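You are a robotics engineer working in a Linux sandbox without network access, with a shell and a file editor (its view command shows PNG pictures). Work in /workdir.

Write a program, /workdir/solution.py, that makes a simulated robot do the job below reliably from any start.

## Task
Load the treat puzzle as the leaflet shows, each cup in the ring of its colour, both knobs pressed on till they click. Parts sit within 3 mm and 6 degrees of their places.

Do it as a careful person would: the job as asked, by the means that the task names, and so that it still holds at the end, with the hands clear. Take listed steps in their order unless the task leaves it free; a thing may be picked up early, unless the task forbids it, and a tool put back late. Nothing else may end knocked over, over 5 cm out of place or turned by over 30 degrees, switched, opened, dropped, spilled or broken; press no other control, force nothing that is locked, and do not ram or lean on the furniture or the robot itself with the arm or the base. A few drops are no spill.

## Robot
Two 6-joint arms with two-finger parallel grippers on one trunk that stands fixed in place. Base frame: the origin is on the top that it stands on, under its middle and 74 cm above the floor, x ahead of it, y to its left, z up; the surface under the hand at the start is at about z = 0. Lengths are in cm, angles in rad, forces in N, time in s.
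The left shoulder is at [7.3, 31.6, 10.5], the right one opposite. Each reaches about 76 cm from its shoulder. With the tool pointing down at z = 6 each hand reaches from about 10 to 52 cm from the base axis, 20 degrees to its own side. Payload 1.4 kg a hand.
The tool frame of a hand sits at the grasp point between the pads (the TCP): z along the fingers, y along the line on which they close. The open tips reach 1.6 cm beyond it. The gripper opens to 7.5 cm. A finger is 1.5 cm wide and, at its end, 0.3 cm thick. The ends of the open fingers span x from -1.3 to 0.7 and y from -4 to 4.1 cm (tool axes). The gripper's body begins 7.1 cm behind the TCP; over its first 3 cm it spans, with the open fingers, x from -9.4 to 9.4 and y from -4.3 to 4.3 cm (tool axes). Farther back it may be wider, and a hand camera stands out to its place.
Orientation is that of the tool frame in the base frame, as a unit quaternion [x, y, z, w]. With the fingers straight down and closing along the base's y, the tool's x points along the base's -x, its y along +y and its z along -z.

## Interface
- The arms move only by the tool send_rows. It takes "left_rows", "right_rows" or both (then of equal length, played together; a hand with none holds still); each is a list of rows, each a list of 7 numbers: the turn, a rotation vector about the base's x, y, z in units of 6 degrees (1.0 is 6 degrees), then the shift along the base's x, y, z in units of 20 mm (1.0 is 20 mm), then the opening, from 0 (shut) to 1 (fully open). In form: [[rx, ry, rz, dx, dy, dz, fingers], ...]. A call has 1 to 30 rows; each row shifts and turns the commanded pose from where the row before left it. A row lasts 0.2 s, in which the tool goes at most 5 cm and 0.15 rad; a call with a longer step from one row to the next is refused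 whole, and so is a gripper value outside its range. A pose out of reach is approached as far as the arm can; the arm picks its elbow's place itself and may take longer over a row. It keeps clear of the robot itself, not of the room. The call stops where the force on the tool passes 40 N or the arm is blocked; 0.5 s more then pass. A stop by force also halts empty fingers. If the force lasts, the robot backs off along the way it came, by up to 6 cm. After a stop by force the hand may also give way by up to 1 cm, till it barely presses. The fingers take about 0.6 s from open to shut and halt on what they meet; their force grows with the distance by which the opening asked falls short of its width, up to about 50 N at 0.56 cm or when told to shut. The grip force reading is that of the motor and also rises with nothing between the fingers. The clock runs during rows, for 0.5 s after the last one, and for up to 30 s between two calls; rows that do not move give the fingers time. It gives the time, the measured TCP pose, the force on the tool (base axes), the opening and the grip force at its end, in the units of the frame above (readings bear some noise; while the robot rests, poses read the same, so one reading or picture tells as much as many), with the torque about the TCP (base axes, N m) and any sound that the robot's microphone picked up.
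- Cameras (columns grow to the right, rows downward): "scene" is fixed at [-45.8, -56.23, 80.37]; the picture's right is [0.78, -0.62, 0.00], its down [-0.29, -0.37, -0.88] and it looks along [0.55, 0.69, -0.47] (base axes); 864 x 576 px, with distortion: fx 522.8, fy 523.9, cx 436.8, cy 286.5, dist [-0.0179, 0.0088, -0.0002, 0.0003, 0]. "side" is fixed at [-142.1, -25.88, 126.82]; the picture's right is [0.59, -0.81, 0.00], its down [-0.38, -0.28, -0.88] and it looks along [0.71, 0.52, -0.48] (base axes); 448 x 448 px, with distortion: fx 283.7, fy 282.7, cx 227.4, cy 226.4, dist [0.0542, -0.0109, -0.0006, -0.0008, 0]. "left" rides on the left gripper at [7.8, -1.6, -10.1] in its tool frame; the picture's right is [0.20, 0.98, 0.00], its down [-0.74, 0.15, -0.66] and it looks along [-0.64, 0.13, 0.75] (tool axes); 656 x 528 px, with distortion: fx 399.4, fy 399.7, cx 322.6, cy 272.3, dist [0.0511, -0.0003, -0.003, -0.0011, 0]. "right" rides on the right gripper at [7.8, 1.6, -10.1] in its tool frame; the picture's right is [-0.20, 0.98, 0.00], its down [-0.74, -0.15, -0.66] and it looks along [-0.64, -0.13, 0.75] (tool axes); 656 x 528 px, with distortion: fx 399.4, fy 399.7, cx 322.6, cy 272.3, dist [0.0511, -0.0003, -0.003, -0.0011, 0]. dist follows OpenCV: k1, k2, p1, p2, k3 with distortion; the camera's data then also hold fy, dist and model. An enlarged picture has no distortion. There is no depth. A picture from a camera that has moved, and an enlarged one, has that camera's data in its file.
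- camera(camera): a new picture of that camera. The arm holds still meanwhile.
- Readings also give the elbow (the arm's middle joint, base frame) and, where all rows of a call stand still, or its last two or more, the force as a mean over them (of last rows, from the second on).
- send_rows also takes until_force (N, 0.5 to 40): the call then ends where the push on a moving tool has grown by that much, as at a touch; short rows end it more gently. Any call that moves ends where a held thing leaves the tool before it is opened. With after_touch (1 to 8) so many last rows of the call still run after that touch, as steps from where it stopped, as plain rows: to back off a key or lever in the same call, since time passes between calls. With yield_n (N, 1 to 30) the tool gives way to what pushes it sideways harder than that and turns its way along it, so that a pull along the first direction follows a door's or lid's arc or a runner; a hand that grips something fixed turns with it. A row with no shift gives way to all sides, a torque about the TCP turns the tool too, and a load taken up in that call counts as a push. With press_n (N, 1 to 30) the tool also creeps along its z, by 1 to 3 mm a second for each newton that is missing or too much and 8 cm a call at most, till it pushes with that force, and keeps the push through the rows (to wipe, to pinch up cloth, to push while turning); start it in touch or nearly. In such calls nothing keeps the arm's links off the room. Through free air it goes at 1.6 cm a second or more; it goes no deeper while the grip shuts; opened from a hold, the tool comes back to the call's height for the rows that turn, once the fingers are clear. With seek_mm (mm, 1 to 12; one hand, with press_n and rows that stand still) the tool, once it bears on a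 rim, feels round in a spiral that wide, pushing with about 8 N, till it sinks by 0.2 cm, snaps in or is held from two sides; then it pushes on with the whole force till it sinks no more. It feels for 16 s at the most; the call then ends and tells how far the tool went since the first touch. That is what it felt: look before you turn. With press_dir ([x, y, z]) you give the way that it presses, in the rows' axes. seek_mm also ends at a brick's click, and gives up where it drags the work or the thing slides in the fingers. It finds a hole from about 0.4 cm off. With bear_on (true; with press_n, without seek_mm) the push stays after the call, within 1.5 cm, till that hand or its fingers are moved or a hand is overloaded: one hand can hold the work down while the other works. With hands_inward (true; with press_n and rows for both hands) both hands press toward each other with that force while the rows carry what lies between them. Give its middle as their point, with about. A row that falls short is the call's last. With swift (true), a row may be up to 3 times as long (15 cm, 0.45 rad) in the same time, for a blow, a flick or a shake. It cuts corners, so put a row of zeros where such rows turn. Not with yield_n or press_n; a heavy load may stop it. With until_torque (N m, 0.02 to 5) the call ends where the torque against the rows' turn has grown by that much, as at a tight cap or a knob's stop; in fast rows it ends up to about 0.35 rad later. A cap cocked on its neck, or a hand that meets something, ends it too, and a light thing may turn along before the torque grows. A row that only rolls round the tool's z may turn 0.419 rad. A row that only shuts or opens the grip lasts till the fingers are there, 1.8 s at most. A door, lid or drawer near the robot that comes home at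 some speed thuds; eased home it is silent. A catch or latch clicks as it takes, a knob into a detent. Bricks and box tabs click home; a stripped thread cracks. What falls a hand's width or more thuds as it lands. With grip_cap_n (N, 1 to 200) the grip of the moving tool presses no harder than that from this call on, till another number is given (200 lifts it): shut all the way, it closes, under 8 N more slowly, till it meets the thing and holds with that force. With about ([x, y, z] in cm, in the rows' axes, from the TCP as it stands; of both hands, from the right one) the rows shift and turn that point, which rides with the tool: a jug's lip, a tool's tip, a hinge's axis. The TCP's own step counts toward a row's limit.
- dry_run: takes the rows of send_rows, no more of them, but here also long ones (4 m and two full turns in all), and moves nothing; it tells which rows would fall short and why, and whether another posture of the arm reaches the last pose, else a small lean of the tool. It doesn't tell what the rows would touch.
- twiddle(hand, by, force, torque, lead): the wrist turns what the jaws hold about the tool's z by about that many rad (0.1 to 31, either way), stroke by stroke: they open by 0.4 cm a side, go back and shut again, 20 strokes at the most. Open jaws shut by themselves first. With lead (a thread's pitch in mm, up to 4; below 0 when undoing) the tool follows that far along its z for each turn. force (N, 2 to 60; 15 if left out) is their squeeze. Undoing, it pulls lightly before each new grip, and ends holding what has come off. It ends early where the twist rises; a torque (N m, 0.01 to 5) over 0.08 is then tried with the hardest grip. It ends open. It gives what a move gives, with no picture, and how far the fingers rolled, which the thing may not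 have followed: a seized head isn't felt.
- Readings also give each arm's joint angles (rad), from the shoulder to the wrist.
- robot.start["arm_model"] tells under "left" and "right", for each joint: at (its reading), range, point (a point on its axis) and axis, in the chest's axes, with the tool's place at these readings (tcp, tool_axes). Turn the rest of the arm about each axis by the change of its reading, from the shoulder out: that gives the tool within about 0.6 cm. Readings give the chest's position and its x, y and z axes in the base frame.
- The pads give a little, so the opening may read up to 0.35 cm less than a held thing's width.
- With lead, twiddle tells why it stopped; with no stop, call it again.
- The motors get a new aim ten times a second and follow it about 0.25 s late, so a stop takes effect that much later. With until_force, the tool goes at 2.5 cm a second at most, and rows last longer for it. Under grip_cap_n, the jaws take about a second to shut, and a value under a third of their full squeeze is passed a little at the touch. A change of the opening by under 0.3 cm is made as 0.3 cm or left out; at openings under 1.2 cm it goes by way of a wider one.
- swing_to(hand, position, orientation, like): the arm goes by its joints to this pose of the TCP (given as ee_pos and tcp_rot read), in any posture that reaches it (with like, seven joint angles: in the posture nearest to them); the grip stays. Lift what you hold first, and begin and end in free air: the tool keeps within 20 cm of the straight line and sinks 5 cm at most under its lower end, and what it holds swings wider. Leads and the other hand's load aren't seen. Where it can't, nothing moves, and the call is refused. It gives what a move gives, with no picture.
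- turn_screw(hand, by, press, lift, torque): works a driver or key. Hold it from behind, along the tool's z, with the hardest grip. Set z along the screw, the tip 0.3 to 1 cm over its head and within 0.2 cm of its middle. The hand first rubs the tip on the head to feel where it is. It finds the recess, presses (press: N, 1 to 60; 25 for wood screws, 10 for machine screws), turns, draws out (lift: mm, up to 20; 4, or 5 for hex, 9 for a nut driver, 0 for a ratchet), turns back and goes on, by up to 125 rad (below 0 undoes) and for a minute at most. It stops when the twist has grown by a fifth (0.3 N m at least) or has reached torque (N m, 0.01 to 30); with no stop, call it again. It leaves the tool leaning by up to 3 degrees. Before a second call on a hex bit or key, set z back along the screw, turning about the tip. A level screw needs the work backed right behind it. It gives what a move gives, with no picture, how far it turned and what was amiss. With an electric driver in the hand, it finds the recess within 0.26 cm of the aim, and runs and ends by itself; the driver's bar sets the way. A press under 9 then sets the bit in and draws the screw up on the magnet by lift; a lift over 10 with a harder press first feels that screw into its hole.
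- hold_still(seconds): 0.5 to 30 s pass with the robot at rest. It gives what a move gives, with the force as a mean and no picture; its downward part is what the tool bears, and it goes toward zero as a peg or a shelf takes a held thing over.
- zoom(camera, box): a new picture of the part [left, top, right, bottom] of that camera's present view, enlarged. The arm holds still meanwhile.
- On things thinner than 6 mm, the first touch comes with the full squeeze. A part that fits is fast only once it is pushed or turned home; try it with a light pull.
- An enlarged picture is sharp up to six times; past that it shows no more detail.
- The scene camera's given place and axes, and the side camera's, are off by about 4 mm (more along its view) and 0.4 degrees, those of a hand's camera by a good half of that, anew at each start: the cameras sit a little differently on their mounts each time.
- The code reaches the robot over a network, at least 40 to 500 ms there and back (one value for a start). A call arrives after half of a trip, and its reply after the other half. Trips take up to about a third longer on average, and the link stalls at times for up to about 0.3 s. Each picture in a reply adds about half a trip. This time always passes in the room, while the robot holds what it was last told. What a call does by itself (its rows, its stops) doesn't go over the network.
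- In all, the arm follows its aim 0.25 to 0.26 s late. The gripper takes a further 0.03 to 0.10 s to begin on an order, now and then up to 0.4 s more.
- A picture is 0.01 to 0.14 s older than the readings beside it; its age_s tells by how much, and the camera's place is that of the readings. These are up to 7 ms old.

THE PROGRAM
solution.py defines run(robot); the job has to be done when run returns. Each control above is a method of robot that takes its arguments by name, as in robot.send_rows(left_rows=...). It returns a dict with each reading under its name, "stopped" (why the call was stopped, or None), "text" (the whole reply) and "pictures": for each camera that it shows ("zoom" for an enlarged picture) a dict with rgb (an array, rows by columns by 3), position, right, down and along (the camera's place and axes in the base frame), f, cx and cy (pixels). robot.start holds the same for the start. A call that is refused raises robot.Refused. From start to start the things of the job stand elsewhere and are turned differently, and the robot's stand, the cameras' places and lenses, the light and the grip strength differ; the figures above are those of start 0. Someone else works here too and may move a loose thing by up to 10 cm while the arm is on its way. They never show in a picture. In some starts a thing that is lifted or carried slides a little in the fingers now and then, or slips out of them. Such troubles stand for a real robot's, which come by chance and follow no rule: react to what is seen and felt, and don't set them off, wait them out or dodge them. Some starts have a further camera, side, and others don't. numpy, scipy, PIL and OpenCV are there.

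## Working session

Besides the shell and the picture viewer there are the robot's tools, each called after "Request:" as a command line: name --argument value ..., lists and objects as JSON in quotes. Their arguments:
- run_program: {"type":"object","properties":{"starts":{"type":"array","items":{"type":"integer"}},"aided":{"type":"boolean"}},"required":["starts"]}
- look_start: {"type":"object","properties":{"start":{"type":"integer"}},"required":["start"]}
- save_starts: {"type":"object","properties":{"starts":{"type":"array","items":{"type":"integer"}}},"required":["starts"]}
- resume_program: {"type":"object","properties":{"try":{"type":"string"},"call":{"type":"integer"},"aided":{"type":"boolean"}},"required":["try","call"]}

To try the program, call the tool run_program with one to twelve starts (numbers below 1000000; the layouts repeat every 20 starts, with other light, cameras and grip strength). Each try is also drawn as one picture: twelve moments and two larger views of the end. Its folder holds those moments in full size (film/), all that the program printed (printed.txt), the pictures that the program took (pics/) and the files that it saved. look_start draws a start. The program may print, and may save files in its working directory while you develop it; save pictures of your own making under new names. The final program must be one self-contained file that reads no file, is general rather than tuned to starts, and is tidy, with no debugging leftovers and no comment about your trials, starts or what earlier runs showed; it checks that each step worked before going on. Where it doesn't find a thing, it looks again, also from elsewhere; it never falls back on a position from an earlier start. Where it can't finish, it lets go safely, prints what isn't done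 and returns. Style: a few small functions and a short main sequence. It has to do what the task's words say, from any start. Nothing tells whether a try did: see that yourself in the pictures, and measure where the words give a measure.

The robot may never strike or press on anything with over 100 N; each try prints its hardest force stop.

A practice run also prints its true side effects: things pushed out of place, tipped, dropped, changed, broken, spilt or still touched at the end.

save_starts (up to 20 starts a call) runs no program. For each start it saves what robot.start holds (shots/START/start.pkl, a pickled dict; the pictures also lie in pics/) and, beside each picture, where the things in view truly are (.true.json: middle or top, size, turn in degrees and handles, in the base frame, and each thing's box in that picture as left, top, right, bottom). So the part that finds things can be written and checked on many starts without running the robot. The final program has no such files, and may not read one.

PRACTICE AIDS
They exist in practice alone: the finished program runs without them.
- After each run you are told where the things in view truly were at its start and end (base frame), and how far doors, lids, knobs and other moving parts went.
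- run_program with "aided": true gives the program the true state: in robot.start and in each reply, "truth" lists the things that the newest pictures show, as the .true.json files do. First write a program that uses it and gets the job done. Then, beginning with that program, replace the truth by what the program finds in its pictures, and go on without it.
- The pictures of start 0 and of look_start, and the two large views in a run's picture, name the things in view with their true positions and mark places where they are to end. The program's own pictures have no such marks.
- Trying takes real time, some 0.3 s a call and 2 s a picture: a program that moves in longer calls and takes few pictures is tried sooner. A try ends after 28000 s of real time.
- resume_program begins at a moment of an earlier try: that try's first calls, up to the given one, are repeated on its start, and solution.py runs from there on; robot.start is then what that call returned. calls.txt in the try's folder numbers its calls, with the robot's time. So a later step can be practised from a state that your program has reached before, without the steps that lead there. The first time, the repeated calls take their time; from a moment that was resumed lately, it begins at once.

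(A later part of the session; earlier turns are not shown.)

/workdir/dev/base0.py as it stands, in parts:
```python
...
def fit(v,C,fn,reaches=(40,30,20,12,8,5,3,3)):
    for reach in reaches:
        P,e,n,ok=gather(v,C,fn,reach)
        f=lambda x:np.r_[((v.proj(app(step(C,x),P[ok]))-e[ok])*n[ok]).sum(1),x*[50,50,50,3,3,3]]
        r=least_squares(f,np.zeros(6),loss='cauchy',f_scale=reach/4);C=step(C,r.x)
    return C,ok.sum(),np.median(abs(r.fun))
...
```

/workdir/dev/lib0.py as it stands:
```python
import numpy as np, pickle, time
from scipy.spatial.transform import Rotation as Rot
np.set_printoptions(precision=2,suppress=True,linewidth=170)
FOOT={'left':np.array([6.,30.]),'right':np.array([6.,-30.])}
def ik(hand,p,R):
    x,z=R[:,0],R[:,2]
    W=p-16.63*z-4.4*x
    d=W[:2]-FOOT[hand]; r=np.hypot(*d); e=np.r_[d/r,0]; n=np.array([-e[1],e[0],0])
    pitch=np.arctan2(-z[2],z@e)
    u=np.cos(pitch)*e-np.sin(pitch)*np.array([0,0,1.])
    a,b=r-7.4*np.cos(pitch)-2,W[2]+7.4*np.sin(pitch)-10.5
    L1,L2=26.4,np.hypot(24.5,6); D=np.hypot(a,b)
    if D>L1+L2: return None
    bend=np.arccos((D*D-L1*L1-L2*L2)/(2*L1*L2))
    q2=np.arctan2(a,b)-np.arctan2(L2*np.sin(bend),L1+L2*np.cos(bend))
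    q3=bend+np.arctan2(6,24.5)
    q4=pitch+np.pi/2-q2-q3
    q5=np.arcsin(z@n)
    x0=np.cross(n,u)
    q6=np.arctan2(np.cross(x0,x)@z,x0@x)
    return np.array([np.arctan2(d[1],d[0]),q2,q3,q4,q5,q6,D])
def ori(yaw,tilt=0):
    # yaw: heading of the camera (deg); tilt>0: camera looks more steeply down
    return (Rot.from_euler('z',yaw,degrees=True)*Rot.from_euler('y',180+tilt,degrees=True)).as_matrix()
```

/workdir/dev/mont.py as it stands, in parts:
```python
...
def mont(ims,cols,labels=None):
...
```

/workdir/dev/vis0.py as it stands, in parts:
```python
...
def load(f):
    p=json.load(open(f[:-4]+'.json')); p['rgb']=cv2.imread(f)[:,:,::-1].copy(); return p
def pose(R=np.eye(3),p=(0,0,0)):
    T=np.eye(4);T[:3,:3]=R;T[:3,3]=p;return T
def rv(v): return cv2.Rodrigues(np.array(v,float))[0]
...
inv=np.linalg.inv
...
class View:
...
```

Request:
run_program --starts '[0,2,13,16]' --aided true

```text
start 0: the program ran to its end; ended at 95 s after 89 calls; force stops 0; side effects: none; picture: runs/004_start0/film.png
truly, at the start (base frame, cm): puzzle base middle [31.4, 13.5, 2.9], turned -168.0 degrees; mint treat middle [36.6, 50.8, 1.6], turned 28.0 degrees; liver treat middle [23.8, 51.2, 1.6], turned 75.0 degrees; mint treat middle [20.4, 42.2, 1.6], turned -16.0 degrees; liver treat middle [27.1, 35.2, 1.6], turned 59.0 degrees; mint treat middle [30.6, 52.5, 1.6], turned -38.0 degrees; liver treat middle [37.0, 34.3, 1.6], turned -103.0 degrees; mint treat middle [25.6, 43.2, 1.6], turned -128.0 degrees; hiding cup middle [30.1, -12.0, 2.7], turned -90.0 degrees; hiding cup middle [29.3, -18.4, 2.7], turned -13.0 degrees; hiding cup middle [8.9, -7.2, 1.9], turned 41.0 degrees; hiding cup middle [13.3, -20.2, 1.9], turned 121.0 degrees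; bone cover middle [38.4, -17.1, 2.1], turned -90.0 degrees; lock knob middle [41.8, 48.9, 2.1], turned 153.0 degrees; lock knob middle [21.5, 35.3, 2.1], turned 82.0 degrees; treat parts board middle [30.7, 43.3, 0.6], turned -95.0 degrees
truly, at the end (base frame, cm): puzzle base middle [31.4, 13.5, 2.9], turned -168.0 degrees; mint treat middle [36.6, 50.8, 1.6], turned 28.0 degrees; liver treat middle [23.8, 51.2, 1.6], turned 75.0 degrees; mint treat middle [20.4, 42.2, 1.6], turned -16.0 degrees; liver treat middle [27.1, 35.2, 1.6], turned 59.0 degrees; mint treat middle [30.6, 52.5, 1.6], turned -38.0 degrees; liver treat middle [37.0, 34.3, 1.6], turned -103.0 degrees; mint treat middle [25.6, 43.2, 1.6], turned -128.0 degrees; hiding cup middle [30.1, -12.0, 2.7], turned -90.0 degrees; hiding cup middle [29.3, -18.4, 2.7], turned -13.0 degrees; hiding cup middle [8.9, -7.2, 1.9], turned 41.0 degrees; hiding cup middle [13.3, -20.2, 1.9], turned 121.0 degrees; bone cover middle [38.4, -17.1, 2.1], turned -90.0 degrees; lock knob middle [41.8, 48.9, 2.1], turned 153.0 degrees; lock knob middle [21.5, 35.3, 2.1], turned 82.0 degrees; treat parts board middle [30.7, 43.3, 0.6], turned -95.0 degrees
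truly, parts that move: pink ribbon drawer slides from 0 (shut) to 117 (open) mm: 0 at the start, 0 to 0 on the way, 0 at the end
31.4 13.5 10. ] err [0.02 0.2  0.01] [ 0.08 -0.14 -0.24] F [-1.2, 1.6, -0.3] gap 7.48 0.0  
base t 55.6 cmd [31.4 13.5 10. ] err [ 0.13  0.06 -0.17] [ 0.35  0.32 -0.69] F [1.4, -0.5, 1.3] gap 7.48 0.1  
tray t 58.6 cmd [22. 42. 14.] err [ 0.12 -0.01 -0.22] [0.29 0.22 0.22] F [-2.1, -0.7, -1.9] gap 7.48 0.0  
tray t 60.5 cmd [ 22. -28.  14.] err [0.43 0.17 0.19] [ 0.51 -0.07 -0.76] F [0.8, 0.0, 0.2] gap 7.5 0.1  
 t 61.8 cmd [ 22. -28.  14.] err [0.36 0.16 0.16] [ 0.4  -0.11 -0.76] F [1.2, -0.1, 0.9] gap 6.01 0.0  
 t 62.9 cmd [ 22. -28.  14.] err [0.35 0.16 0.16] [ 0.4  -0.11 -0.76] F [0.2, 0.1, 0.2] gap 4.49 0.0  
 t 64.1 cmd [ 22. -28.  14.] err [0.35 0.16 0.16] [ 0.4  -0.11 -0.76] F [1.3, -0.4, -0.2] gap 3.0 0.1  
 t 65.5 cmd [ 22. -28.  14.] err [0.35 0.16 0.16] [ 0.4  -0.11 -0.76] F [0.1, -0.5, -0.4] gap 1.5 0.0  
 t 66.7 cmd [ 22. -28.  14.] err [0.35 0.16 0.16] [ 0.4  -0.11 -0.76] F [1.5, -0.5, 0.4] gap 0.0 38.9  
 t 68.0 cmd [ 22. -28.  14.] err [0.35 0.16 0.16] [ 0.4  -0.11 -0.76] F [1.5, 0.4, -0.2] gap 7.5 0.0  
tray t 70.0 cmd [ 12. -16.  14.] err [ 0.15 -0.47 -0.02] [-0.47  0.51 -0.22] F [-0.1, -1.6, -2.0] gap 7.5 0.0  
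cup t 71.6 cmd [ 8.9 -7.2  8.5] err [ 0.04 -0.47  0.23] [-0.46  0.35 -0.78] F [-0.8, -1.7, -0.2] gap 7.5 0.0  
cup t 73.4 cmd [ 13.3 -20.2   8.5] err [0.33 0.5  0.2 ] [ 0.36 -0.2   0.17] F [-0.3, 1.2, 0.7] gap 7.5 0.0  
cup t 75.4 cmd [ 29.3 -18.4   8.5] err [-0.1   0.04  0.11] [-0.3   0.28  0.72] F [-0.8, -0.5, -0.9] gap 7.5 0.0  
cup t 76.8 cmd [ 30.1 -12.    8.5] err [ 0.11 -0.14  0.13] [-0.04 -0.25 -0.5 ] F [-1.7, -1.5, -0.2] gap 7.5 0.0  
bone t 79.2 cmd [ 38.4 -17.1   9. ] err [-0.11  0.12  0.05] [-0.02 -0.32 -0.06] F [0.6, 1.3, 0.3] gap 7.5 0.0  
bone t 80.6 cmd [ 38.4 -23.1  11. ] err [-0.15  0.39 -0.02] [ 0.59 -0.01  0.12] F [-2.3, -1.6, -0.4] gap 7.5 0.0  
bone t 83.6 cmd [ 34.4 -17.1  11. ] err [ 0.15 -0.06 -0.25] [-0.71  0.55  0.62] F [0.9, 1.4, 0.4] gap 7.5 0.0  
base t 86.0 cmd [27.4  4.5 12. ] err [ 0.29 -0.38  0.24] [ 0.46 -0.08 -0.82] F [-2.1, -1.7, -1.5] gap 7.5 0.1  
base t 88.0 cmd [23.56  7.69 10.  ] err [ 0.43 -0.33  0.35] [ 0.43 -0.64  0.26] F [-0.8, -2.2, -1.8] gap 7.5 0.1  
base t 90.2 cmd [31.4  9.5 10. ] err [-0.17 -0.12  0.09] [-0.62 -0.11 -0.36] F [-1.5, -1.6, -0.6] gap 7.5 0.0  
base t 92.4 cmd [32.91  2.13 10.  ] err [ 0.04  0.54 -0.42] [ 0.29  0.35 -0.4 ] F [2.0, 2.3, 2.0] gap 7.5 0.0  
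base t 94.8 cmd [32.68  8.04 10.  ] err [ 0.21 -0.06 -0.03] [ 0.16  0.58 -0.83] F [0.5, 0.7, 0.2] gap 7.5 0.0

start 2: the program ran to its end; ended at 116 s after 89 calls; force stops 0; side effects: none; picture: runs/004_start2/film.png
truly, at the start (base frame, cm): puzzle base middle [20.9, 9.2, 2.9], turned -100.0 degrees; mint treat middle [38.3, 39.0, 1.6], turned -134.0 degrees; liver treat middle [36.2, 32.5, 1.6], turned 96.0 degrees; mint treat middle [23.9, 27.4, 1.6], turned 129.0 degrees; liver treat middle [26.6, 32.7, 1.6], turned 12.0 degrees; mint treat middle [42.8, 21.3, 0.8], turned -65.0 degrees; liver treat middle [30.7, 30.2, 1.6], turned -90.0 degrees; mint treat middle [23.3, 38.0, 1.6], turned -90.0 degrees; hiding cup middle [30.6, -12.6, 2.7], turned 143.0 degrees; hiding cup middle [28.6, -25.4, 2.7], turned 73.0 degrees; hiding cup middle [13.9, -11.7, 1.9], turned -118.0 degrees; hiding cup middle [20.8, -24.5, 2.7], turned 29.0 degrees; bone cover middle [37.3, -23.1, 2.1], turned -98.0 degrees; lock knob middle [19.8, 43.8, 2.1], turned -25.0 degrees; lock knob middle [28.9, 37.4, 2.1], turned -149.0 degrees; cup parts board middle [29.6, -21.9, 0.6], turned -98.0 degrees
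truly, at the end (base frame, cm): puzzle base middle [20.9, 9.2, 2.9], turned -100.0 degrees; mint treat middle [38.3, 39.0, 1.6], turned -134.0 degrees; liver treat middle [36.2, 32.5, 1.6], turned 96.0 degrees; mint treat middle [23.9, 27.4, 1.6], turned 129.0 degrees; liver treat middle [26.6, 32.7, 1.6], turned 12.0 degrees; mint treat middle [42.8, 21.3, 0.8], turned -65.0 degrees; liver treat middle [30.7, 30.2, 1.6], turned -90.0 degrees; mint treat middle [23.3, 38.0, 1.6], turned -90.0 degrees; hiding cup middle [30.6, -12.6, 2.7], turned 143.0 degrees; hiding cup middle [28.6, -25.4, 2.7], turned 73.0 degrees; hiding cup middle [13.9, -11.7, 1.9], turned -118.0 degrees; hiding cup middle [20.8, -24.5, 2.7], turned 29.0 degrees; bone cover middle [37.3, -23.1, 2.1], turned -98.0 degrees; lock knob middle [19.8, 43.8, 2.1], turned -25.0 degrees; lock knob middle [28.9, 37.4, 2.1], turned -149.0 degrees; treat parts board middle [30.5, 38.0, 0.6], turned -90.0 degrees
10. ] err [-0.01  0.21  0.01] [ 0.05 -0.15 -0.23] F [-1.1, 2.7, 0.3] gap 7.5 0.0  
base t 65.2 cmd [20.9  9.2 10. ] err [ 0.2  -0.14 -0.01] [ 0.14 -0.07 -0.92] F [1.3, 0.0, 0.6] gap 7.5 0.0  
tray t 68.8 cmd [22. 42. 14.] err [-0.05 -0.09 -0.23] [ 0.72  0.36 -0.14] F [-0.5, -1.1, -1.5] gap 7.5 0.0  
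tray t 71.3 cmd [ 22. -28.  14.] err [0.38 0.06 0.07] [ 0.47 -0.33 -0.51] F [1.6, -0.5, 0.4] gap 7.5 0.1  
 t 73.0 cmd [ 22. -28.  14.] err [0.35 0.05 0.07] [ 0.47 -0.33 -0.65] F [1.3, 0.1, 0.8] gap 6.01 0.0  
 t 74.7 cmd [ 22. -28.  14.] err [0.35 0.05 0.07] [ 0.47 -0.33 -0.65] F [0.8, -1.2, 0.7] gap 4.5 0.1  
 t 76.4 cmd [ 22. -28.  14.] err [0.35 0.05 0.07] [ 0.47 -0.33 -0.65] F [0.7, 0.4, -0.1] gap 3.0 0.1  
 t 78.2 cmd [ 22. -28.  14.] err [0.35 0.05 0.07] [ 0.47 -0.33 -0.65] F [0.7, 0.0, 0.4] gap 1.5 0.1  
 t 79.9 cmd [ 22. -28.  14.] err [0.35 0.05 0.07] [ 0.47 -0.33 -0.65] F [1.0, -0.1, 1.7] gap 0.0 41.4  
 t 82.0 cmd [ 22. -28.  14.] err [0.35 0.05 0.07] [ 0.47 -0.33 -0.65] F [0.5, 0.2, 0.1] gap 7.47 0.0  
tray t 84.5 cmd [ 12. -16.  14.] err [-0.24 -0.39 -0.16] [-0.44  0.67 -0.22] F [0.2, -0.2, -0.9] gap 7.47 0.1  
cup t 86.4 cmd [ 13.9 -11.7   8.5] err [-0.16  0.17  0.36] [ 0.7   0.19 -0.06] F [-0.6, -0.1, 0.5] gap 7.47 0.0  
cup t 89.1 cmd [ 20.8 -24.5   8.5] err [-0.05  0.21  0.06] [-0.18 -0.27  0.35] F [-0.2, -1.1, -0.5] gap 7.47 0.0  
cup t 90.9 cmd [ 28.6 -25.4   8.5] err [-0.52  0.04  0.11] [-0.46 -0.05  0.78] F [-0.1, -0.5, -0.6] gap 7.47 0.0  
cup t 93.2 cmd [ 30.6 -12.6   8.5] err [-0.02 -0.22  0.1 ] [ 0.47  0.03 -0.83] F [-0.9, -1.3, 0.1] gap 7.47 0.1  
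bone t 95.6 cmd [ 37.3 -23.1   9. ] err [-0.26  0.05 -0.14] [-0.3   0.21  0.07] F [0.5, 0.6, -1.1] gap 7.47 0.0  
bone t 97.5 cmd [ 37.3 -29.1  11. ] err [-0.22  0.37  0.01] [ 0.55 -0.28  0.07] F [-0.8, -0.3, 0.1] gap 7.47 0.1  
bone t 101.0 cmd [ 33.3 -23.1  11. ] err [ 0.11  0.08 -0.06] [-0.43  0.48  0.77] F [2.4, 0.5, 0.1] gap 7.47 0.0  
base t 104.5 cmd [16.9  0.2 12. ] err [ 0.03 -0.13 -0.05] [ 0.02  0.22 -0.43] F [0.0, -0.5, -1.0] gap 7.47 0.0  
base t 107.0 cmd [13.9  5.2 10. ] err [ 0.2  -0.06  0.05] [ 0.25 -0.53  0.06] F [-1.4, -1.3, 0.5] gap 7.47 0.1  
base t 109.5 cmd [20.9  5.2 10. ] err [-0.08  0.07 -0.24] [-0.92 -0.06 -0.21] F [-0.2, 0.4, 0.2] gap 7.47 0.0  
base t 112.1 cmd [26.9  3.2 10. ] err [-0.27  0.13  0.19] [0.73 0.03 0.01] F [-1.4, -2.9, -0.4] gap 7.47 0.1  
base t 115.1 cmd [23.9  6.2 10. ] err [ 0.14  0.01 -0.37] [-0.31  0.64 -0.91] F [-0.9, 1.2, 0.5] gap 7.47 0.0

start 13: the program ran to its end; ended at 121 s after 89 calls; force stops 0; side effects: none; picture: runs/004_start13/film.png
truly, at the start (base frame, cm): puzzle base middle [26.7, 9.8, 2.9], turned -23.0 degrees; mint treat middle [37.5, 45.5, 1.6], turned -90.0 degrees; liver treat middle [38.8, 32.5, 1.6], turned 117.0 degrees; mint treat middle [36.2, 27.6, 1.6], turned -68.0 degrees; liver treat middle [32.5, 46.2, 1.6], turned -33.0 degrees; mint treat middle [30.9, 39.3, 1.6], turned -139.0 degrees; liver treat middle [30.7, 30.2, 1.6], turned -90.0 degrees; mint treat middle [20.7, 40.9, 1.6], turned -67.0 degrees; hiding cup middle [28.3, -11.7, 2.7], turned -86.0 degrees; hiding cup middle [31.1, -23.0, 2.7], turned -13.0 degrees; hiding cup middle [8.9, -10.9, 1.9], turned 11.0 degrees; hiding cup middle [23.9, -23.2, 2.7], turned 113.0 degrees; bone cover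 middle [39.0, -19.8, 2.1], turned -93.0 degrees; lock knob middle [40.1, 39.1, 2.1], turned 157.0 degrees; lock knob middle [24.8, 31.9, 2.1], turned 18.0 degrees; treat parts board middle [30.5, 38.0, 0.6], turned -90.0 degrees
truly, at the end (base frame, cm): puzzle base middle [26.7, 9.8, 2.9], turned -23.0 degrees; mint treat middle [37.5, 45.5, 1.6], turned -90.0 degrees; liver treat middle [38.8, 32.5, 1.6], turned 117.0 degrees; mint treat middle [36.2, 27.6, 1.6], turned -68.0 degrees; liver treat middle [32.5, 46.2, 1.6], turned -33.0 degrees; mint treat middle [30.9, 39.3, 1.6], turned -139.0 degrees; liver treat middle [30.7, 30.2, 1.6], turned -90.0 degrees; mint treat middle [20.7, 40.9, 1.6], turned -67.0 degrees; hiding cup middle [28.3, -11.7, 2.7], turned -86.0 degrees; hiding cup middle [31.1, -23.0, 2.7], turned -13.0 degrees; hiding cup middle [8.9, -10.9, 1.9], turned 11.0 degrees; hiding cup middle [23.9, -23.2, 2.7], turned 113.0 degrees; bone cover middle [39.0, -19.8, 2.1], turned -93.0 degrees; lock knob middle [40.1, 39.1, 2.1], turned 157.0 degrees; lock knob middle [24.8, 31.9, 2.1], turned 18.0 degrees; treat parts board middle [30.5, 38.0, 0.6], turned -90.0 degrees
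4  0.12 -0.  ] [-0.04 -0.11  0.14] F [-0.5, -0.2, -0.5] gap 7.51 0.1  
base t 70.6 cmd [26.7  9.8 10. ] err [ 0.03 -0.05 -0.11] [ 0.38  0.28 -0.78] F [0.3, -1.1, 0.7] gap 7.51 0.0  
tray t 74.0 cmd [22. 42. 14.] err [ 0.08 -0.06 -0.2 ] [0.29 0.22 0.43] F [-1.4, -0.8, -0.5] gap 7.51 0.0  
tray t 76.5 cmd [ 22. -28.  14.] err [0.46 0.2  0.18] [ 0.54 -0.54 -0.87] F [0.4, -0.5, -0.1] gap 7.51 0.1  
 t 78.3 cmd [ 22. -28.  14.] err [0.41 0.17 0.19] [ 0.47 -0.33 -0.4 ] F [0.4, 0.6, 0.1] gap 5.98 0.1  
 t 80.0 cmd [ 22. -28.  14.] err [0.31 0.13 0.11] [ 0.44 -0.22 -0.4 ] F [-0.3, 0.1, 1.1] gap 4.49 0.1  
 t 81.7 cmd [ 22. -28.  14.] err [0.26 0.13 0.12] [ 0.4  -0.11 -0.29] F [0.5, -0.2, 0.6] gap 2.99 0.0  
 t 83.3 cmd [ 22. -28.  14.] err [0.27 0.14 0.11] [ 0.4  -0.11 -0.29] F [0.5, -0.4, 0.8] gap 1.5 0.1  
 t 85.0 cmd [ 22. -28.  14.] err [0.27 0.15 0.11] [ 0.4  -0.11 -0.29] F [0.5, -0.3, 0.5] gap 0.0 41.1  
 t 87.0 cmd [ 22. -28.  14.] err [0.23 0.11 0.08] [ 0.18 -0.18 -0.04] F [-0.5, -0.2, 1.6] gap 7.48 0.2  
tray t 89.4 cmd [ 12. -16.  14.] err [-0.18 -0.39 -0.2 ] [-0.35  0.32  0.04] F [-0.9, -1.9, -0.9] gap 7.48 0.2  
cup t 91.3 cmd [  8.9 -10.9   8.5] err [0.18 0.09 0.49] [ 0.66  0.11 -0.7 ] F [-0.6, 0.1, 0.5] gap 7.48 0.1  
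cup t 94.3 cmd [ 23.9 -23.2   8.5] err [-0.33 -0.17 -0.09] [-0.27  0.18  0.76] F [-0.8, -0.7, 0.0] gap 7.48 0.0  
cup t 96.6 cmd [ 28.3 -11.7   8.5] err [-0.02 -0.43 -0.06] [ 0.22 -0.29 -0.58] F [-1.4, -0.4, -1.2] gap 7.48 0.1  
cup t 98.8 cmd [ 31.1 -23.    8.5] err [ 0.25  0.14 -0.13] [-0.26  0.2   0.29] F [1.3, 1.0, 0.9] gap 7.48 0.1  
bone t 101.9 cmd [ 39.  -19.8   9. ] err [-0.07 -0.06  0.15] [-0.11 -0.23 -0.66] F [-2.4, -1.2, -0.5] gap 7.48 0.1  
bone t 103.7 cmd [ 39.  -25.8  11. ] err [-0.24  0.21  0.08] [ 0.61  0.05 -0.05] F [-2.1, -0.8, 0.0] gap 7.48 0.0  
bone t 107.3 cmd [ 35.  -19.8  11. ] err [ 0.21  0.02 -0.14] [-0.46  0.58  0.62] F [1.7, 0.5, 1.2] gap 7.48 0.0  
base t 110.3 cmd [22.7  0.8 12. ] err [-0.08 -0.42 -0.09] [-0.04  0.27 -0.77] F [0.2, -1.2, -1.2] gap 7.48 0.0  
base t 112.8 cmd [19.7  5.8 10. ] err [ 0.19 -0.25  0.21] [ 0.21 -0.55  0.28] F [-0.4, -0.9, -0.1] gap 7.48 0.1  
base t 115.2 cmd [26.7  5.8 10. ] err [ 0.06  0.15 -0.23] [-1.03 -0.02 -0.44] F [-0.4, -0.2, 0.7] gap 7.48 0.1  
base t 117.7 cmd [31.46  2.23 10.  ] err [-0.18  0.28  0.36] [ 0.48  0.05 -0.5 ] F [-1.4, -2.9, -1.2] gap 7.48 0.0  
base t 120.8 cmd [29.7  6.8 10. ] err [ 0.15  0.07 -0.35] [-0.32  0.39 -0.78] F [0.4, 2.0, 0.8] gap 7.48 0.1

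start 16: the program ran to its end; ended at 103 s after 89 calls; force stops 0; side effects: none; picture: runs/004_start16/film.png
truly, at the start (base frame, cm): puzzle base middle [30.4, -0.6, 2.9], turned 166.0 degrees; mint treat middle [37.1, 36.4, 1.6], turned -86.0 degrees; liver treat middle [41.3, 24.1, 1.6], turned 129.0 degrees; mint treat middle [36.8, 19.7, 1.6], turned 89.0 degrees; mint treat middle [30.1, 25.0, 1.6], turned 38.0 degrees; liver treat middle [31.4, 20.6, 1.6], turned -86.0 degrees; hiding cup middle [28.9, -25.8, 2.7], turned -80.0 degrees; hiding cup middle [30.4, -39.0, 2.7], turned -171.0 degrees; hiding cup middle [21.1, -24.5, 2.7], turned 102.0 degrees; hiding cup middle [23.1, -37.0, 2.7], turned -80.0 degrees; bone cover middle [37.9, -29.3, 2.1], turned -80.0 degrees; lock knob middle [22.7, 35.3, 2.1], turned -86.0 degrees; lock knob middle [22.1, 19.6, 2.1], turned 39.0 degrees; cup parts board middle [30.3, -30.7, 0.6], turned -80.0 degrees; treat parts board middle [30.6, 28.4, 0.6], turned -86.0 degrees; puzzle leaflet middle [59.9, -6.7, 13.3], turned -89.0 degrees
truly, at the end (base frame, cm): puzzle base middle [30.4, -0.6, 2.9], turned 166.0 degrees; mint treat middle [37.1, 36.4, 1.6], turned -86.0 degrees; liver treat middle [41.3, 24.1, 1.6], turned 129.0 degrees; mint treat middle [36.8, 19.7, 1.6], turned 89.0 degrees; liver treat middle [28.7, 29.8, 1.6], turned 148.0 degrees; mint treat middle [30.1, 25.0, 1.6], turned 38.0 degrees; liver treat middle [31.4, 20.6, 1.6], turned -86.0 degrees; hiding cup middle [28.9, -25.8, 2.7], turned -80.0 degrees; hiding cup middle [30.4, -39.0, 2.7], turned -171.0 degrees; hiding cup middle [21.1, -24.5, 2.7], turned 102.0 degrees; hiding cup middle [23.1, -37.0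, 2.7], turned -80.0 degrees; bone cover middle [37.9, -29.3, 2.1], turned -80.0 degrees; lock knob middle [22.7, 35.3, 2.1], turned -86.0 degrees; lock knob middle [22.1, 19.6, 2.1], turned 39.0 degrees; treat parts board middle [30.6, 28.4, 0.6], turned -86.0 degrees; puzzle leaflet middle [59.9, -6.7, 13.3], turned -89.0 degrees
6 10. ] err [0.09 0.3  0.25] [-0.3  -0.36 -0.01] F [1.7, -0.9, 0.9] gap 7.49 0.1  
base t 60.7 cmd [30.4 -0.6 10. ] err [-0.25  0.08 -0.23] [ 0.57  0.44 -0.5 ] F [1.8, -1.0, 0.2] gap 7.49 0.0  
tray t 64.5 cmd [22. 42. 14.] err [-0.22 -0.01  0.01] [0.76 0.25 0.22] F [-1.1, -1.0, -0.6] gap 7.49 0.0  
tray t 66.5 cmd [ 22. -28.  14.] err [ 0.36  0.1  -0.01] [ 0.4  -0.47 -0.65] F [0.4, -0.2, 0.6] gap 7.49 0.1  
 t 67.7 cmd [ 22. -28.  14.] err [0.33 0.1  0.  ] [ 0.4  -0.47 -0.65] F [1.1, 0.5, -0.1] gap 6.0 0.1  
 t 68.9 cmd [ 22. -28.  14.] err [0.33 0.12 0.  ] [ 0.4  -0.47 -0.29] F [0.6, 0.3, -0.2] gap 4.48 0.1  
 t 70.1 cmd [ 22. -28.  14.] err [0.33 0.12 0.  ] [ 0.4  -0.47 -0.29] F [1.1, 0.1, 0.6] gap 3.0 0.1  
 t 71.4 cmd [ 22. -28.  14.] err [0.33 0.12 0.  ] [ 0.4  -0.47 -0.29] F [0.3, -0.2, 0.7] gap 1.48 0.1  
 t 72.6 cmd [ 22. -28.  14.] err [0.33 0.12 0.  ] [ 0.4  -0.47 -0.29] F [0.7, -0.1, -0.1] gap 0.0 41.6  
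 t 74.0 cmd [ 22. -28.  14.] err [0.33 0.12 0.  ] [ 0.4  -0.47 -0.29] F [1.3, -0.4, 0.4] gap 7.49 0.1  
tray t 76.0 cmd [ 12. -16.  14.] err [-0.15 -0.37 -0.13] [-0.41  0.42 -0.22] F [0.9, 0.5, 0.8] gap 7.49 0.0  
cup t 78.2 cmd [ 21.1 -24.5   8.5] err [0.01 0.13 0.19] [ 0.08 -0.45  0.61] F [-0.1, 0.5, 1.1] gap 7.49 0.0  
cup t 80.2 cmd [ 23.1 -37.    8.5] err [-0.45  0.22 -0.08] [-0.18  0.27  0.59] F [-1.2, 0.3, -0.9] gap 7.49 0.1  
cup t 82.1 cmd [ 28.9 -25.8   8.5] err [-0.5  -0.04 -0.04] [ 0.07  0.47 -0.41] F [-0.9, 0.2, -0.5] gap 7.49 0.1  
cup t 83.9 cmd [ 30.4 -39.    8.5] err [-0.18  0.22 -0.01] [-0.15 -0.21  0.32] F [-0.7, 0.7, -1.0] gap 7.49 0.0  
bone t 86.9 cmd [ 37.9 -29.3   9. ] err [-0.24 -0.09  0.1 ] [ 0.13 -0.45 -0.43] F [-1.7, -0.8, -0.5] gap 7.49 0.1  
bone t 88.3 cmd [ 37.9 -35.3  11. ] err [-0.28  0.38  0.09] [ 0.36 -0.41  0.14] F [-1.0, 0.2, -1.2] gap 7.49 0.0  
bone t 91.3 cmd [ 33.9 -29.3  11. ] err [ 0.07  0.12 -0.06] [-0.12  0.72  0.73] F [1.5, -0.1, 0.9] gap 7.49 0.0  
base t 93.9 cmd [26.4 -9.6 12. ] err [-0.18 -0.28 -0.04] [-0.03  0.7  -0.63] F [-0.6, -1.1, -0.1] gap 7.49 0.0  
base t 95.9 cmd [23.4 -4.6 10. ] err [ 0.18 -0.21  0.07] [ 0.37 -0.56  0.26] F [0.4, -0.3, -0.2] gap 7.49 0.1  
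base t 98.0 cmd [30.4 -4.6 10. ] err [-0.07  0.15 -0.16] [-0.61  0.5  -0.  ] F [1.3, 1.5, 0.7] gap 7.49 0.0  
base t 100.1 cmd [36.4 -6.6 10. ] err [-0.22  0.26  0.16] [ 0.72 -0.26 -0.1 ] F [-0.4, 0.2, -0.2] gap 7.49 0.0  
base t 102.6 cmd [33.4 -3.6 10. ] err [ 0.01 -0.04 -0.33] [-0.46  0.87 -0.48] F [0.8, 1.6, 0.0] gap 7.49 0.0
```

```bash
ls /workdir/runs
```

```text
002_start1
003_start1
004_start0
004_start13
004_start16
004_start2
```

```bash
cd /workdir/dev && cat > data.py <<'E'
from base0 import *
def rundata(d):
    LOG=pickle.load(open(d+'/log.pkl','rb'))
    fs=[f for f in sorted(glob.glob(d+'/pics/*.png')) if '/000_' not in f]
    pics=[];last=None;T={}
    for l in LOG:
        tr=l[3].get('truth',[]);tr=tr['things'] if isinstance(tr,dict) else tr
        for t in tr: T[(t['name'],round(t['centre'][0]),round(t['centre'][1]))]=t
        if l[0]=='rows': last=l
        if l[0]=='pic': pics.append(dict(f=fs[len(pics)],h=l[1],tag=l[2],T=pose(l[5],l[4]),q=np.array(last[3][l[1]+'_joint angles']),gap=last[3][l[1]+'_finger_gap'],cmd=pose(last[5],last[4])))
    return pics,list(T.values())
def tpose(t,z=None): return pose(rv([0,0,np.radians(t['yaw'])]),[*t['centre'][:2],t['foot_top_z'][0]])
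E
cat > g3.py <<'E'
from data import *
out={}
for s in (0,2,13,16):
    pics,tr=rundata(f'../runs/004_start{s}');B=tpose([t for t in tr if t['name']=='puzzle base'][0])
    for p in pics:
        if p['tag']!='base': continue
        v=View(load(p['f']));C,n,r=fit(v,inv(v.T)@B,base_contours,(60,50,40,30,20,12,8,5,3,3))
        out.setdefault((s,p['h']),[]).append((p['T'],B@inv(C)@inv(v.T)@p['T'],n,r))
pickle.dump(out,open('cal.pkl','wb'))
E
python3 g3.py; cat > g4.py <<'E'
from data import *
from lib0 import ik,FOOT
out=pickle.load(open('cal.pkl','rb'))
def joints(h,T):
    q=ik(h,T[:3,3],T[:3,:3]);e=np.array([np.cos(q[0]),np.sin(q[0]),0]);Z=np.array([0,0,1.]);n=np.cross(Z,e)
    S=np.r_[FOOT[h],10.5]+2*e;El=S+26.4*(np.sin(q[1])*e+np.cos(q[1])*Z)
    W=T[:3,3]-16.63*T[:3,2]-4.4*T[:3,0];a=q[1]+q[2]+q[3]-np.pi/2;u=np.cos(a)*e-np.sin(a)*Z
    return q,[(np.r_[FOOT[h],0],Z),(S,n),(El,n),(W-7.4*u,n),(W,np.cross(u,n)),(W,T[:3,2])]
def jac(h,T,mode):
    q,J=joints(h,T);c=[np.r_[a,np.cross(a,T[:3,3]-p)] for p,a in J]
    if 'm' in mode: c+=[np.r_[0,0,0,T[:3,i]] for i in range(3)]
    if 'r' in mode: c+=[np.r_[T[:3,i],0,0,0] for i in range(3)]
    if 'b' in mode: c+=[np.r_[0,0,0,np.eye(3)[i]] for i in range(3)]
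    if 'y' in mode: c+=[np.r_[0,0,1,0,0,0]]
    return np.array(c).T
for k,L in out.items():
    Y=[np.r_[Rot.from_matrix(t[:3,:3]@T[:3,:3].T).as_rotvec(),t[:3,3]-T[:3,3]] for T,t,n,r in L]
    print(k,[(int(l[2]),round(float(l[3]),1)) for l in L if l[3]>.6], np.mean(Y,0)*[57,57,57,1,1,1],np.std(Y,0)*[57,57,57,1,1,1])
    w=np.tile([57.3*.3]*3+[1]*3,len(L))
    for mode in('y','ym','ymr','ymrb'):
        A=np.vstack([jac(k[1],l[0],mode) for l in L]);y=np.concatenate(Y)
        sc=np.r_[[1/57.3]*6,[.2]*3*('m' in mode),[.3/57.3]*3*('r' in mode),[.3]*3*('b' in mode),[.3/57.3]]
        x=np.linalg.lstsq(np.vstack([A*w[:,None]*sc,np.eye(len(sc))*.03]),np.r_[y*w,0*sc],rcond=None)[0]
        res=(y-A@(x*sc)).reshape(-1,6)
        if k[1]=='left':print('  ',mode,(np.sqrt((res**2).mean(0))*[57,57,57,1,1,1]).round(2),x.round(1))
E
python3 g4.py
```

```text
(0, 'left') [(170, 0.6)] [1.59 2.56 1.51 0.02 0.88 0.06] [0.88 0.37 0.15 0.16 0.3  0.13]
   y [0.59 0.45 0.15 0.14 0.25 0.13] [ 1.5  1.7 -1.8  3.1 -0.1 -0.5 -1.5]
   ym [0.58 0.46 0.15 0.13 0.25 0.13] [ 1.5  1.6 -1.2  2.5 -0.1  0.1 -0.1 -0.4 -1.3  0.3]
   ymr [0.58 0.47 0.15 0.13 0.25 0.13] [ 1.5  1.6 -1.2  2.5 -0.   0.  -0.1 -0.4 -1.3  0.3  0.1  0.1  0.2]
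   ymrb [0.59 0.43 0.15 0.07 0.11 0.07] [-0.2  0.   1.3  1.9 -0.1 -0.8  0.4 -0.7 -1.8  0.  -0.3 -0.2  4.4  1.2  0.3  2.9]
(0, 'right') [] [ 0.62 -0.58 -0.61 -0.11  0.33 -0.4 ] [0.17 0.1  0.18 0.07 0.09 0.1 ]
(2, 'left') [] [ 0.23 -0.5  -1.07  0.33 -0.07 -0.61] [0.24 0.51 0.26 0.19 0.24 0.09]
   y [0.22 0.39 0.26 0.16 0.11 0.08] [-0.2  0.6  0.8 -1.4  0.6  3.2  7.6]
   ym [0.19 0.43 0.26 0.11 0.05 0.08] [-0.2  0.3  1.5 -1.9  0.5  1.7 -0.9  0.8 -1.   3. ]
   ymr [0.14 0.38 0.26 0.11 0.05 0.07] [-0.2  0.5  1.3 -1.6  0.4  1.7 -0.9  0.9 -0.9 -0.6 -1.1  0.4  3. ]
   ymrb [0.14 0.38 0.26 0.06 0.05 0.08] [ 0.2  0.2  0.3 -0.2  0.5  1.8 -1.   1.  -2.2 -0.5 -1.2  0.4 -0.4 -0.7 -2.9  2.2]
(2, 'right') [] [-3.98 -2.34  3.76  0.71 -0.71 -0.9 ] [0.43 0.45 0.2  0.23 0.26 0.17]
(13, 'left') [] [ 1.13 -0.17 -1.31 -0.18  0.6  -0.  ] [0.29 0.3  0.21 0.32 0.36 0.14]
   y [0.24 0.22 0.21 0.27 0.36 0.13] [-0.  -0.5  0.8  0.6  0.9  1.3 -0.1]
   ym [0.26 0.17 0.21 0.08 0.13 0.1 ] [-0.2  0.4  1.  -0.7  0.9  1.2  3.   0.1 -2.9  0.4]
   ymr [0.25 0.12 0.22 0.09 0.13 0.1 ] [-0.1  0.3  1.1 -0.8  0.8  1.2  3.   0.1 -3.  -0.5  0.3  0.4  0.6]
   ymrb [0.26 0.13 0.22 0.06 0.06 0.1 ] [-1.  -0.2  1.2 -0.3  0.8  0.9  3.2 -0.1 -3.  -0.6  0.2  0.3  1.8  0.6 -0.7  2.1]
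(13, 'right') [] [-0.17  1.85 -3.17 -0.32 -0.55 -0.5 ] [0.12 0.29 0.33 0.19 0.27 0.17]
(16, 'left') [] [ 1.43 -2.14  1.    0.07  0.07 -0.54] [0.24 0.24 0.32 0.09 0.1  0.13]
   y [0.26 0.24 0.18 0.08 0.12 0.09] [-0.9 -0.1  1.5 -1.4  2.5 -1.2  2.5]
   ym [0.25 0.23 0.18 0.09 0.09 0.09] [-0.9 -0.   1.3 -1.4  2.5 -1.2  0.5  0.  -0.1  2.6]
   ymr [0.25 0.22 0.18 0.09 0.09 0.09] [-0.9  0.1  1.2 -1.3  2.6 -1.1  0.4 -0.  -0.2  0.  -0.6 -0.3  2.5]
   ymrb [0.24 0.21 0.18 0.08 0.08 0.08] [-0.7  0.2 -0.2 -0.1  2.6 -1.   0.3  0.1 -1.3  0.1 -0.4 -0.3 -0.7 -0.1 -2.5  2.1]
(16, 'right') [] [ 0.13 -1.3   2.51 -0.11  0.61 -0.64] [0.26 0.55 0.13 0.15 0.14 0.08]
```

```bash
cd /workdir/dev && cat > g5.py <<'E'
from data import *
from lib0 import ik,FOOT
out=pickle.load(open('cal.pkl','rb'))
for k,L in out.items():
    if k[1]!='left' and k[0]!=2: continue
    print(k)
    for T,t,n,r in L:
        q=ik(k[1],T[:3,3],T[:3,:3]);A=rv([0,0,q[0]])
        w=np.degrees(Rot.from_matrix(t[:3,:3]@T[:3,:3].T).as_rotvec())
        print(np.degrees(q[:6]).round().astype(int),(A.T@w).round(1),(A.T@(t[:3,3]-T[:3,3])).round(2))
E
python3 g5.py; cd ..; python3 - <<'E'
import sys;sys.path.insert(0,'dev')
from data import *
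ims=[];lab=[]
for s in (0,2,13,16):
    pics,tr=rundata(f'runs/004_start{s}')
    for i in (0,9,11,31,34):
        ims.append(cv2.resize(cv2.imread(pics[i]['f']),None,fx=.6,fy=.6,interpolation=cv2.INTER_AREA));lab.append((s,i))
cv2.imwrite('v/a.png',mont(ims,5,lab))
E
```

```text
(0, 'left')
[-25  -7 108  79   0   0] [-0.6  2.6  1.7] [-0.4  0.6  0.1]
[-34  -3 112  70   0 -60] [-0.1  3.2  1.6] [-0.4   0.81  0.05]
[-46  15  93  72   0 -26] [0.1 3.2 1.5] [-0.75  0.95  0.04]
[-46  24  80  75   0  27] [0.4 4.7 1.4] [-0.6   0.8   0.07]
[-46  28  78  76   9  79] [-0.5  2.9  1.7] [-0.87  1.09 -0.18]
[-28  21  85  67  -6  39] [0.2 3.3 1.4] [-0.74  0.61 -0.01]
[-17  24  84  85   0   0] [-0.1  1.9  1.4] [-0.06  0.28  0.35]
[-27   7 103  71   0  53] [-0.4  3.   1.6] [-0.55  0.86  0.06]
[-33  16  92  72   0   0] [-0.   2.8  1.7] [-0.5   0.75  0.13]
[-25   8 102  70   0 -81] [-0.2  3.3  1.2] [-0.12  0.5  -0.02]
(2, 'left')
[-61 -18 117  81   0   0] [ 0.8 -0.2 -0.8] [ 0.3   0.24 -0.53]
[-61  -8 117  70   0 -59] [ 0.9 -0.  -1. ] [-0.13  0.36 -0.65]
[-68  12  97  71   0 -27] [ 1.2 -0.3 -0.7] [ 0.16  0.53 -0.76]
[-65  18  89  73   0  26] [-0.1 -0.1 -1.7] [ 0.44  0.35 -0.66]
[-64  18  92  72   9  78] [-0.1  0.1 -1.1] [ 0.46 -0.14 -0.76]
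[-45   8 101  64  -6  39] [ 0.7 -0.3 -1.2] [ 0.38  0.11 -0.53]
[-34  18  93  83   0   0] [-0.3  0.3 -1.2] [ 0.44  0.3  -0.57]
[-52  -9 118  71   0  50] [ 0.8 -0.3 -0.9] [ 0.42  0.01 -0.52]
[-54   6 104  70   0   0] [ 0.9 -0.2 -1. ] [ 0.26  0.38 -0.57]
[-45  -2 112  70   0 -79] [ 0.8  0.2 -1. ] [-0.23  0.16 -0.57]
(2, 'right')
[70 11 93 66  0  0] [-3.7  2.8  3.5] [-0.5  -1.16 -0.92]
[72 26 78 76  0 45] [-3.8  2.5  3.8] [-0.7  -1.32 -1.11]
[67 21 85 60 -1  0] [-4.   2.9  3.8] [-0.48 -0.85 -1.04]
[ 63  34  65  80   0 -45] [-3.1  2.6  4.1] [-0.07 -0.56 -0.64]
[ 76  30  77  74 -14 -87] [-3.3  4.   3.6] [-0.36 -0.63 -0.77]
(13, 'left')
[-44 -11 111  80   0  -1] [ 0.7  0.5 -1.3] [-0.75  0.44 -0.08]
[-48  -3 113  70   0 -60] [ 0.9  0.9 -1.1] [-0.64 -0.19 -0.07]
[-58  16  91  72   0 -27] [ 1.3  1.2 -1.1] [-0.85  0.11 -0.21]
[-56  24  81  75   0  26] [ 1.3  0.7 -1.4] [-0.76  0.46 -0.1 ]
[-56  26  81  75  10  78] [ 1.1  0.8 -1.2] [-0.2   0.7   0.06]
[-38  17  91  65  -6  38] [ 1.   0.6 -1.5] [-0.63  0.57 -0.08]
[-26  24  85  86   0   0] [ 0.4  0.5 -1.5] [-0.33  0.1   0.35]
[-40   1 109  70   0  51] [ 0.9  0.6 -1.1] [-0.43  0.86  0.09]
[-44  13  95  71   0   0] [ 1.1  0.6 -1.2] [-0.8   0.38  0.01]
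[-36   5 105  70   0 -81] [ 0.5  0.8 -1.8] [-0.37 -0.54  0.  ]
(16, 'left')
[-54  11  89  79   0   0] [ 2.5 -0.5  1.2] [-0.07  0.23 -0.58]
[-55  20  86  74   0 -63] [ 2.5 -0.   1.1] [ 0.01  0.18 -0.63]
[-61  42  53  85   0 -28] [ 2.6 -0.1  1.3] [ 0.04  0.14 -0.72]
[-60  43  51  86   0  27] [ 2.6 -0.1  1. ] [-0.   -0.   -0.61]
[-60  42  56  84  10  80] [2.7 0.  0.8] [ 0.08 -0.02 -0.35]
[-46  41  55  77  -6  39] [2.5 0.1 1.1] [-0.14  0.03 -0.5 ]
[-38  25  85  85   0   1] [ 2.6 -1.   0.2] [ 0.03  0.08 -0.55]
[-50  21  86  74   0  54] [2.5 0.  1.2] [-0.04  0.32 -0.27]
[-51  38  60  82   0   0] [ 2.7 -0.3  1.3] [-0.08  0.16 -0.56]
[-45  28  76  77   0 -83] [2.6 0.  0.8] [ 0.02 -0.11 -0.65]
```

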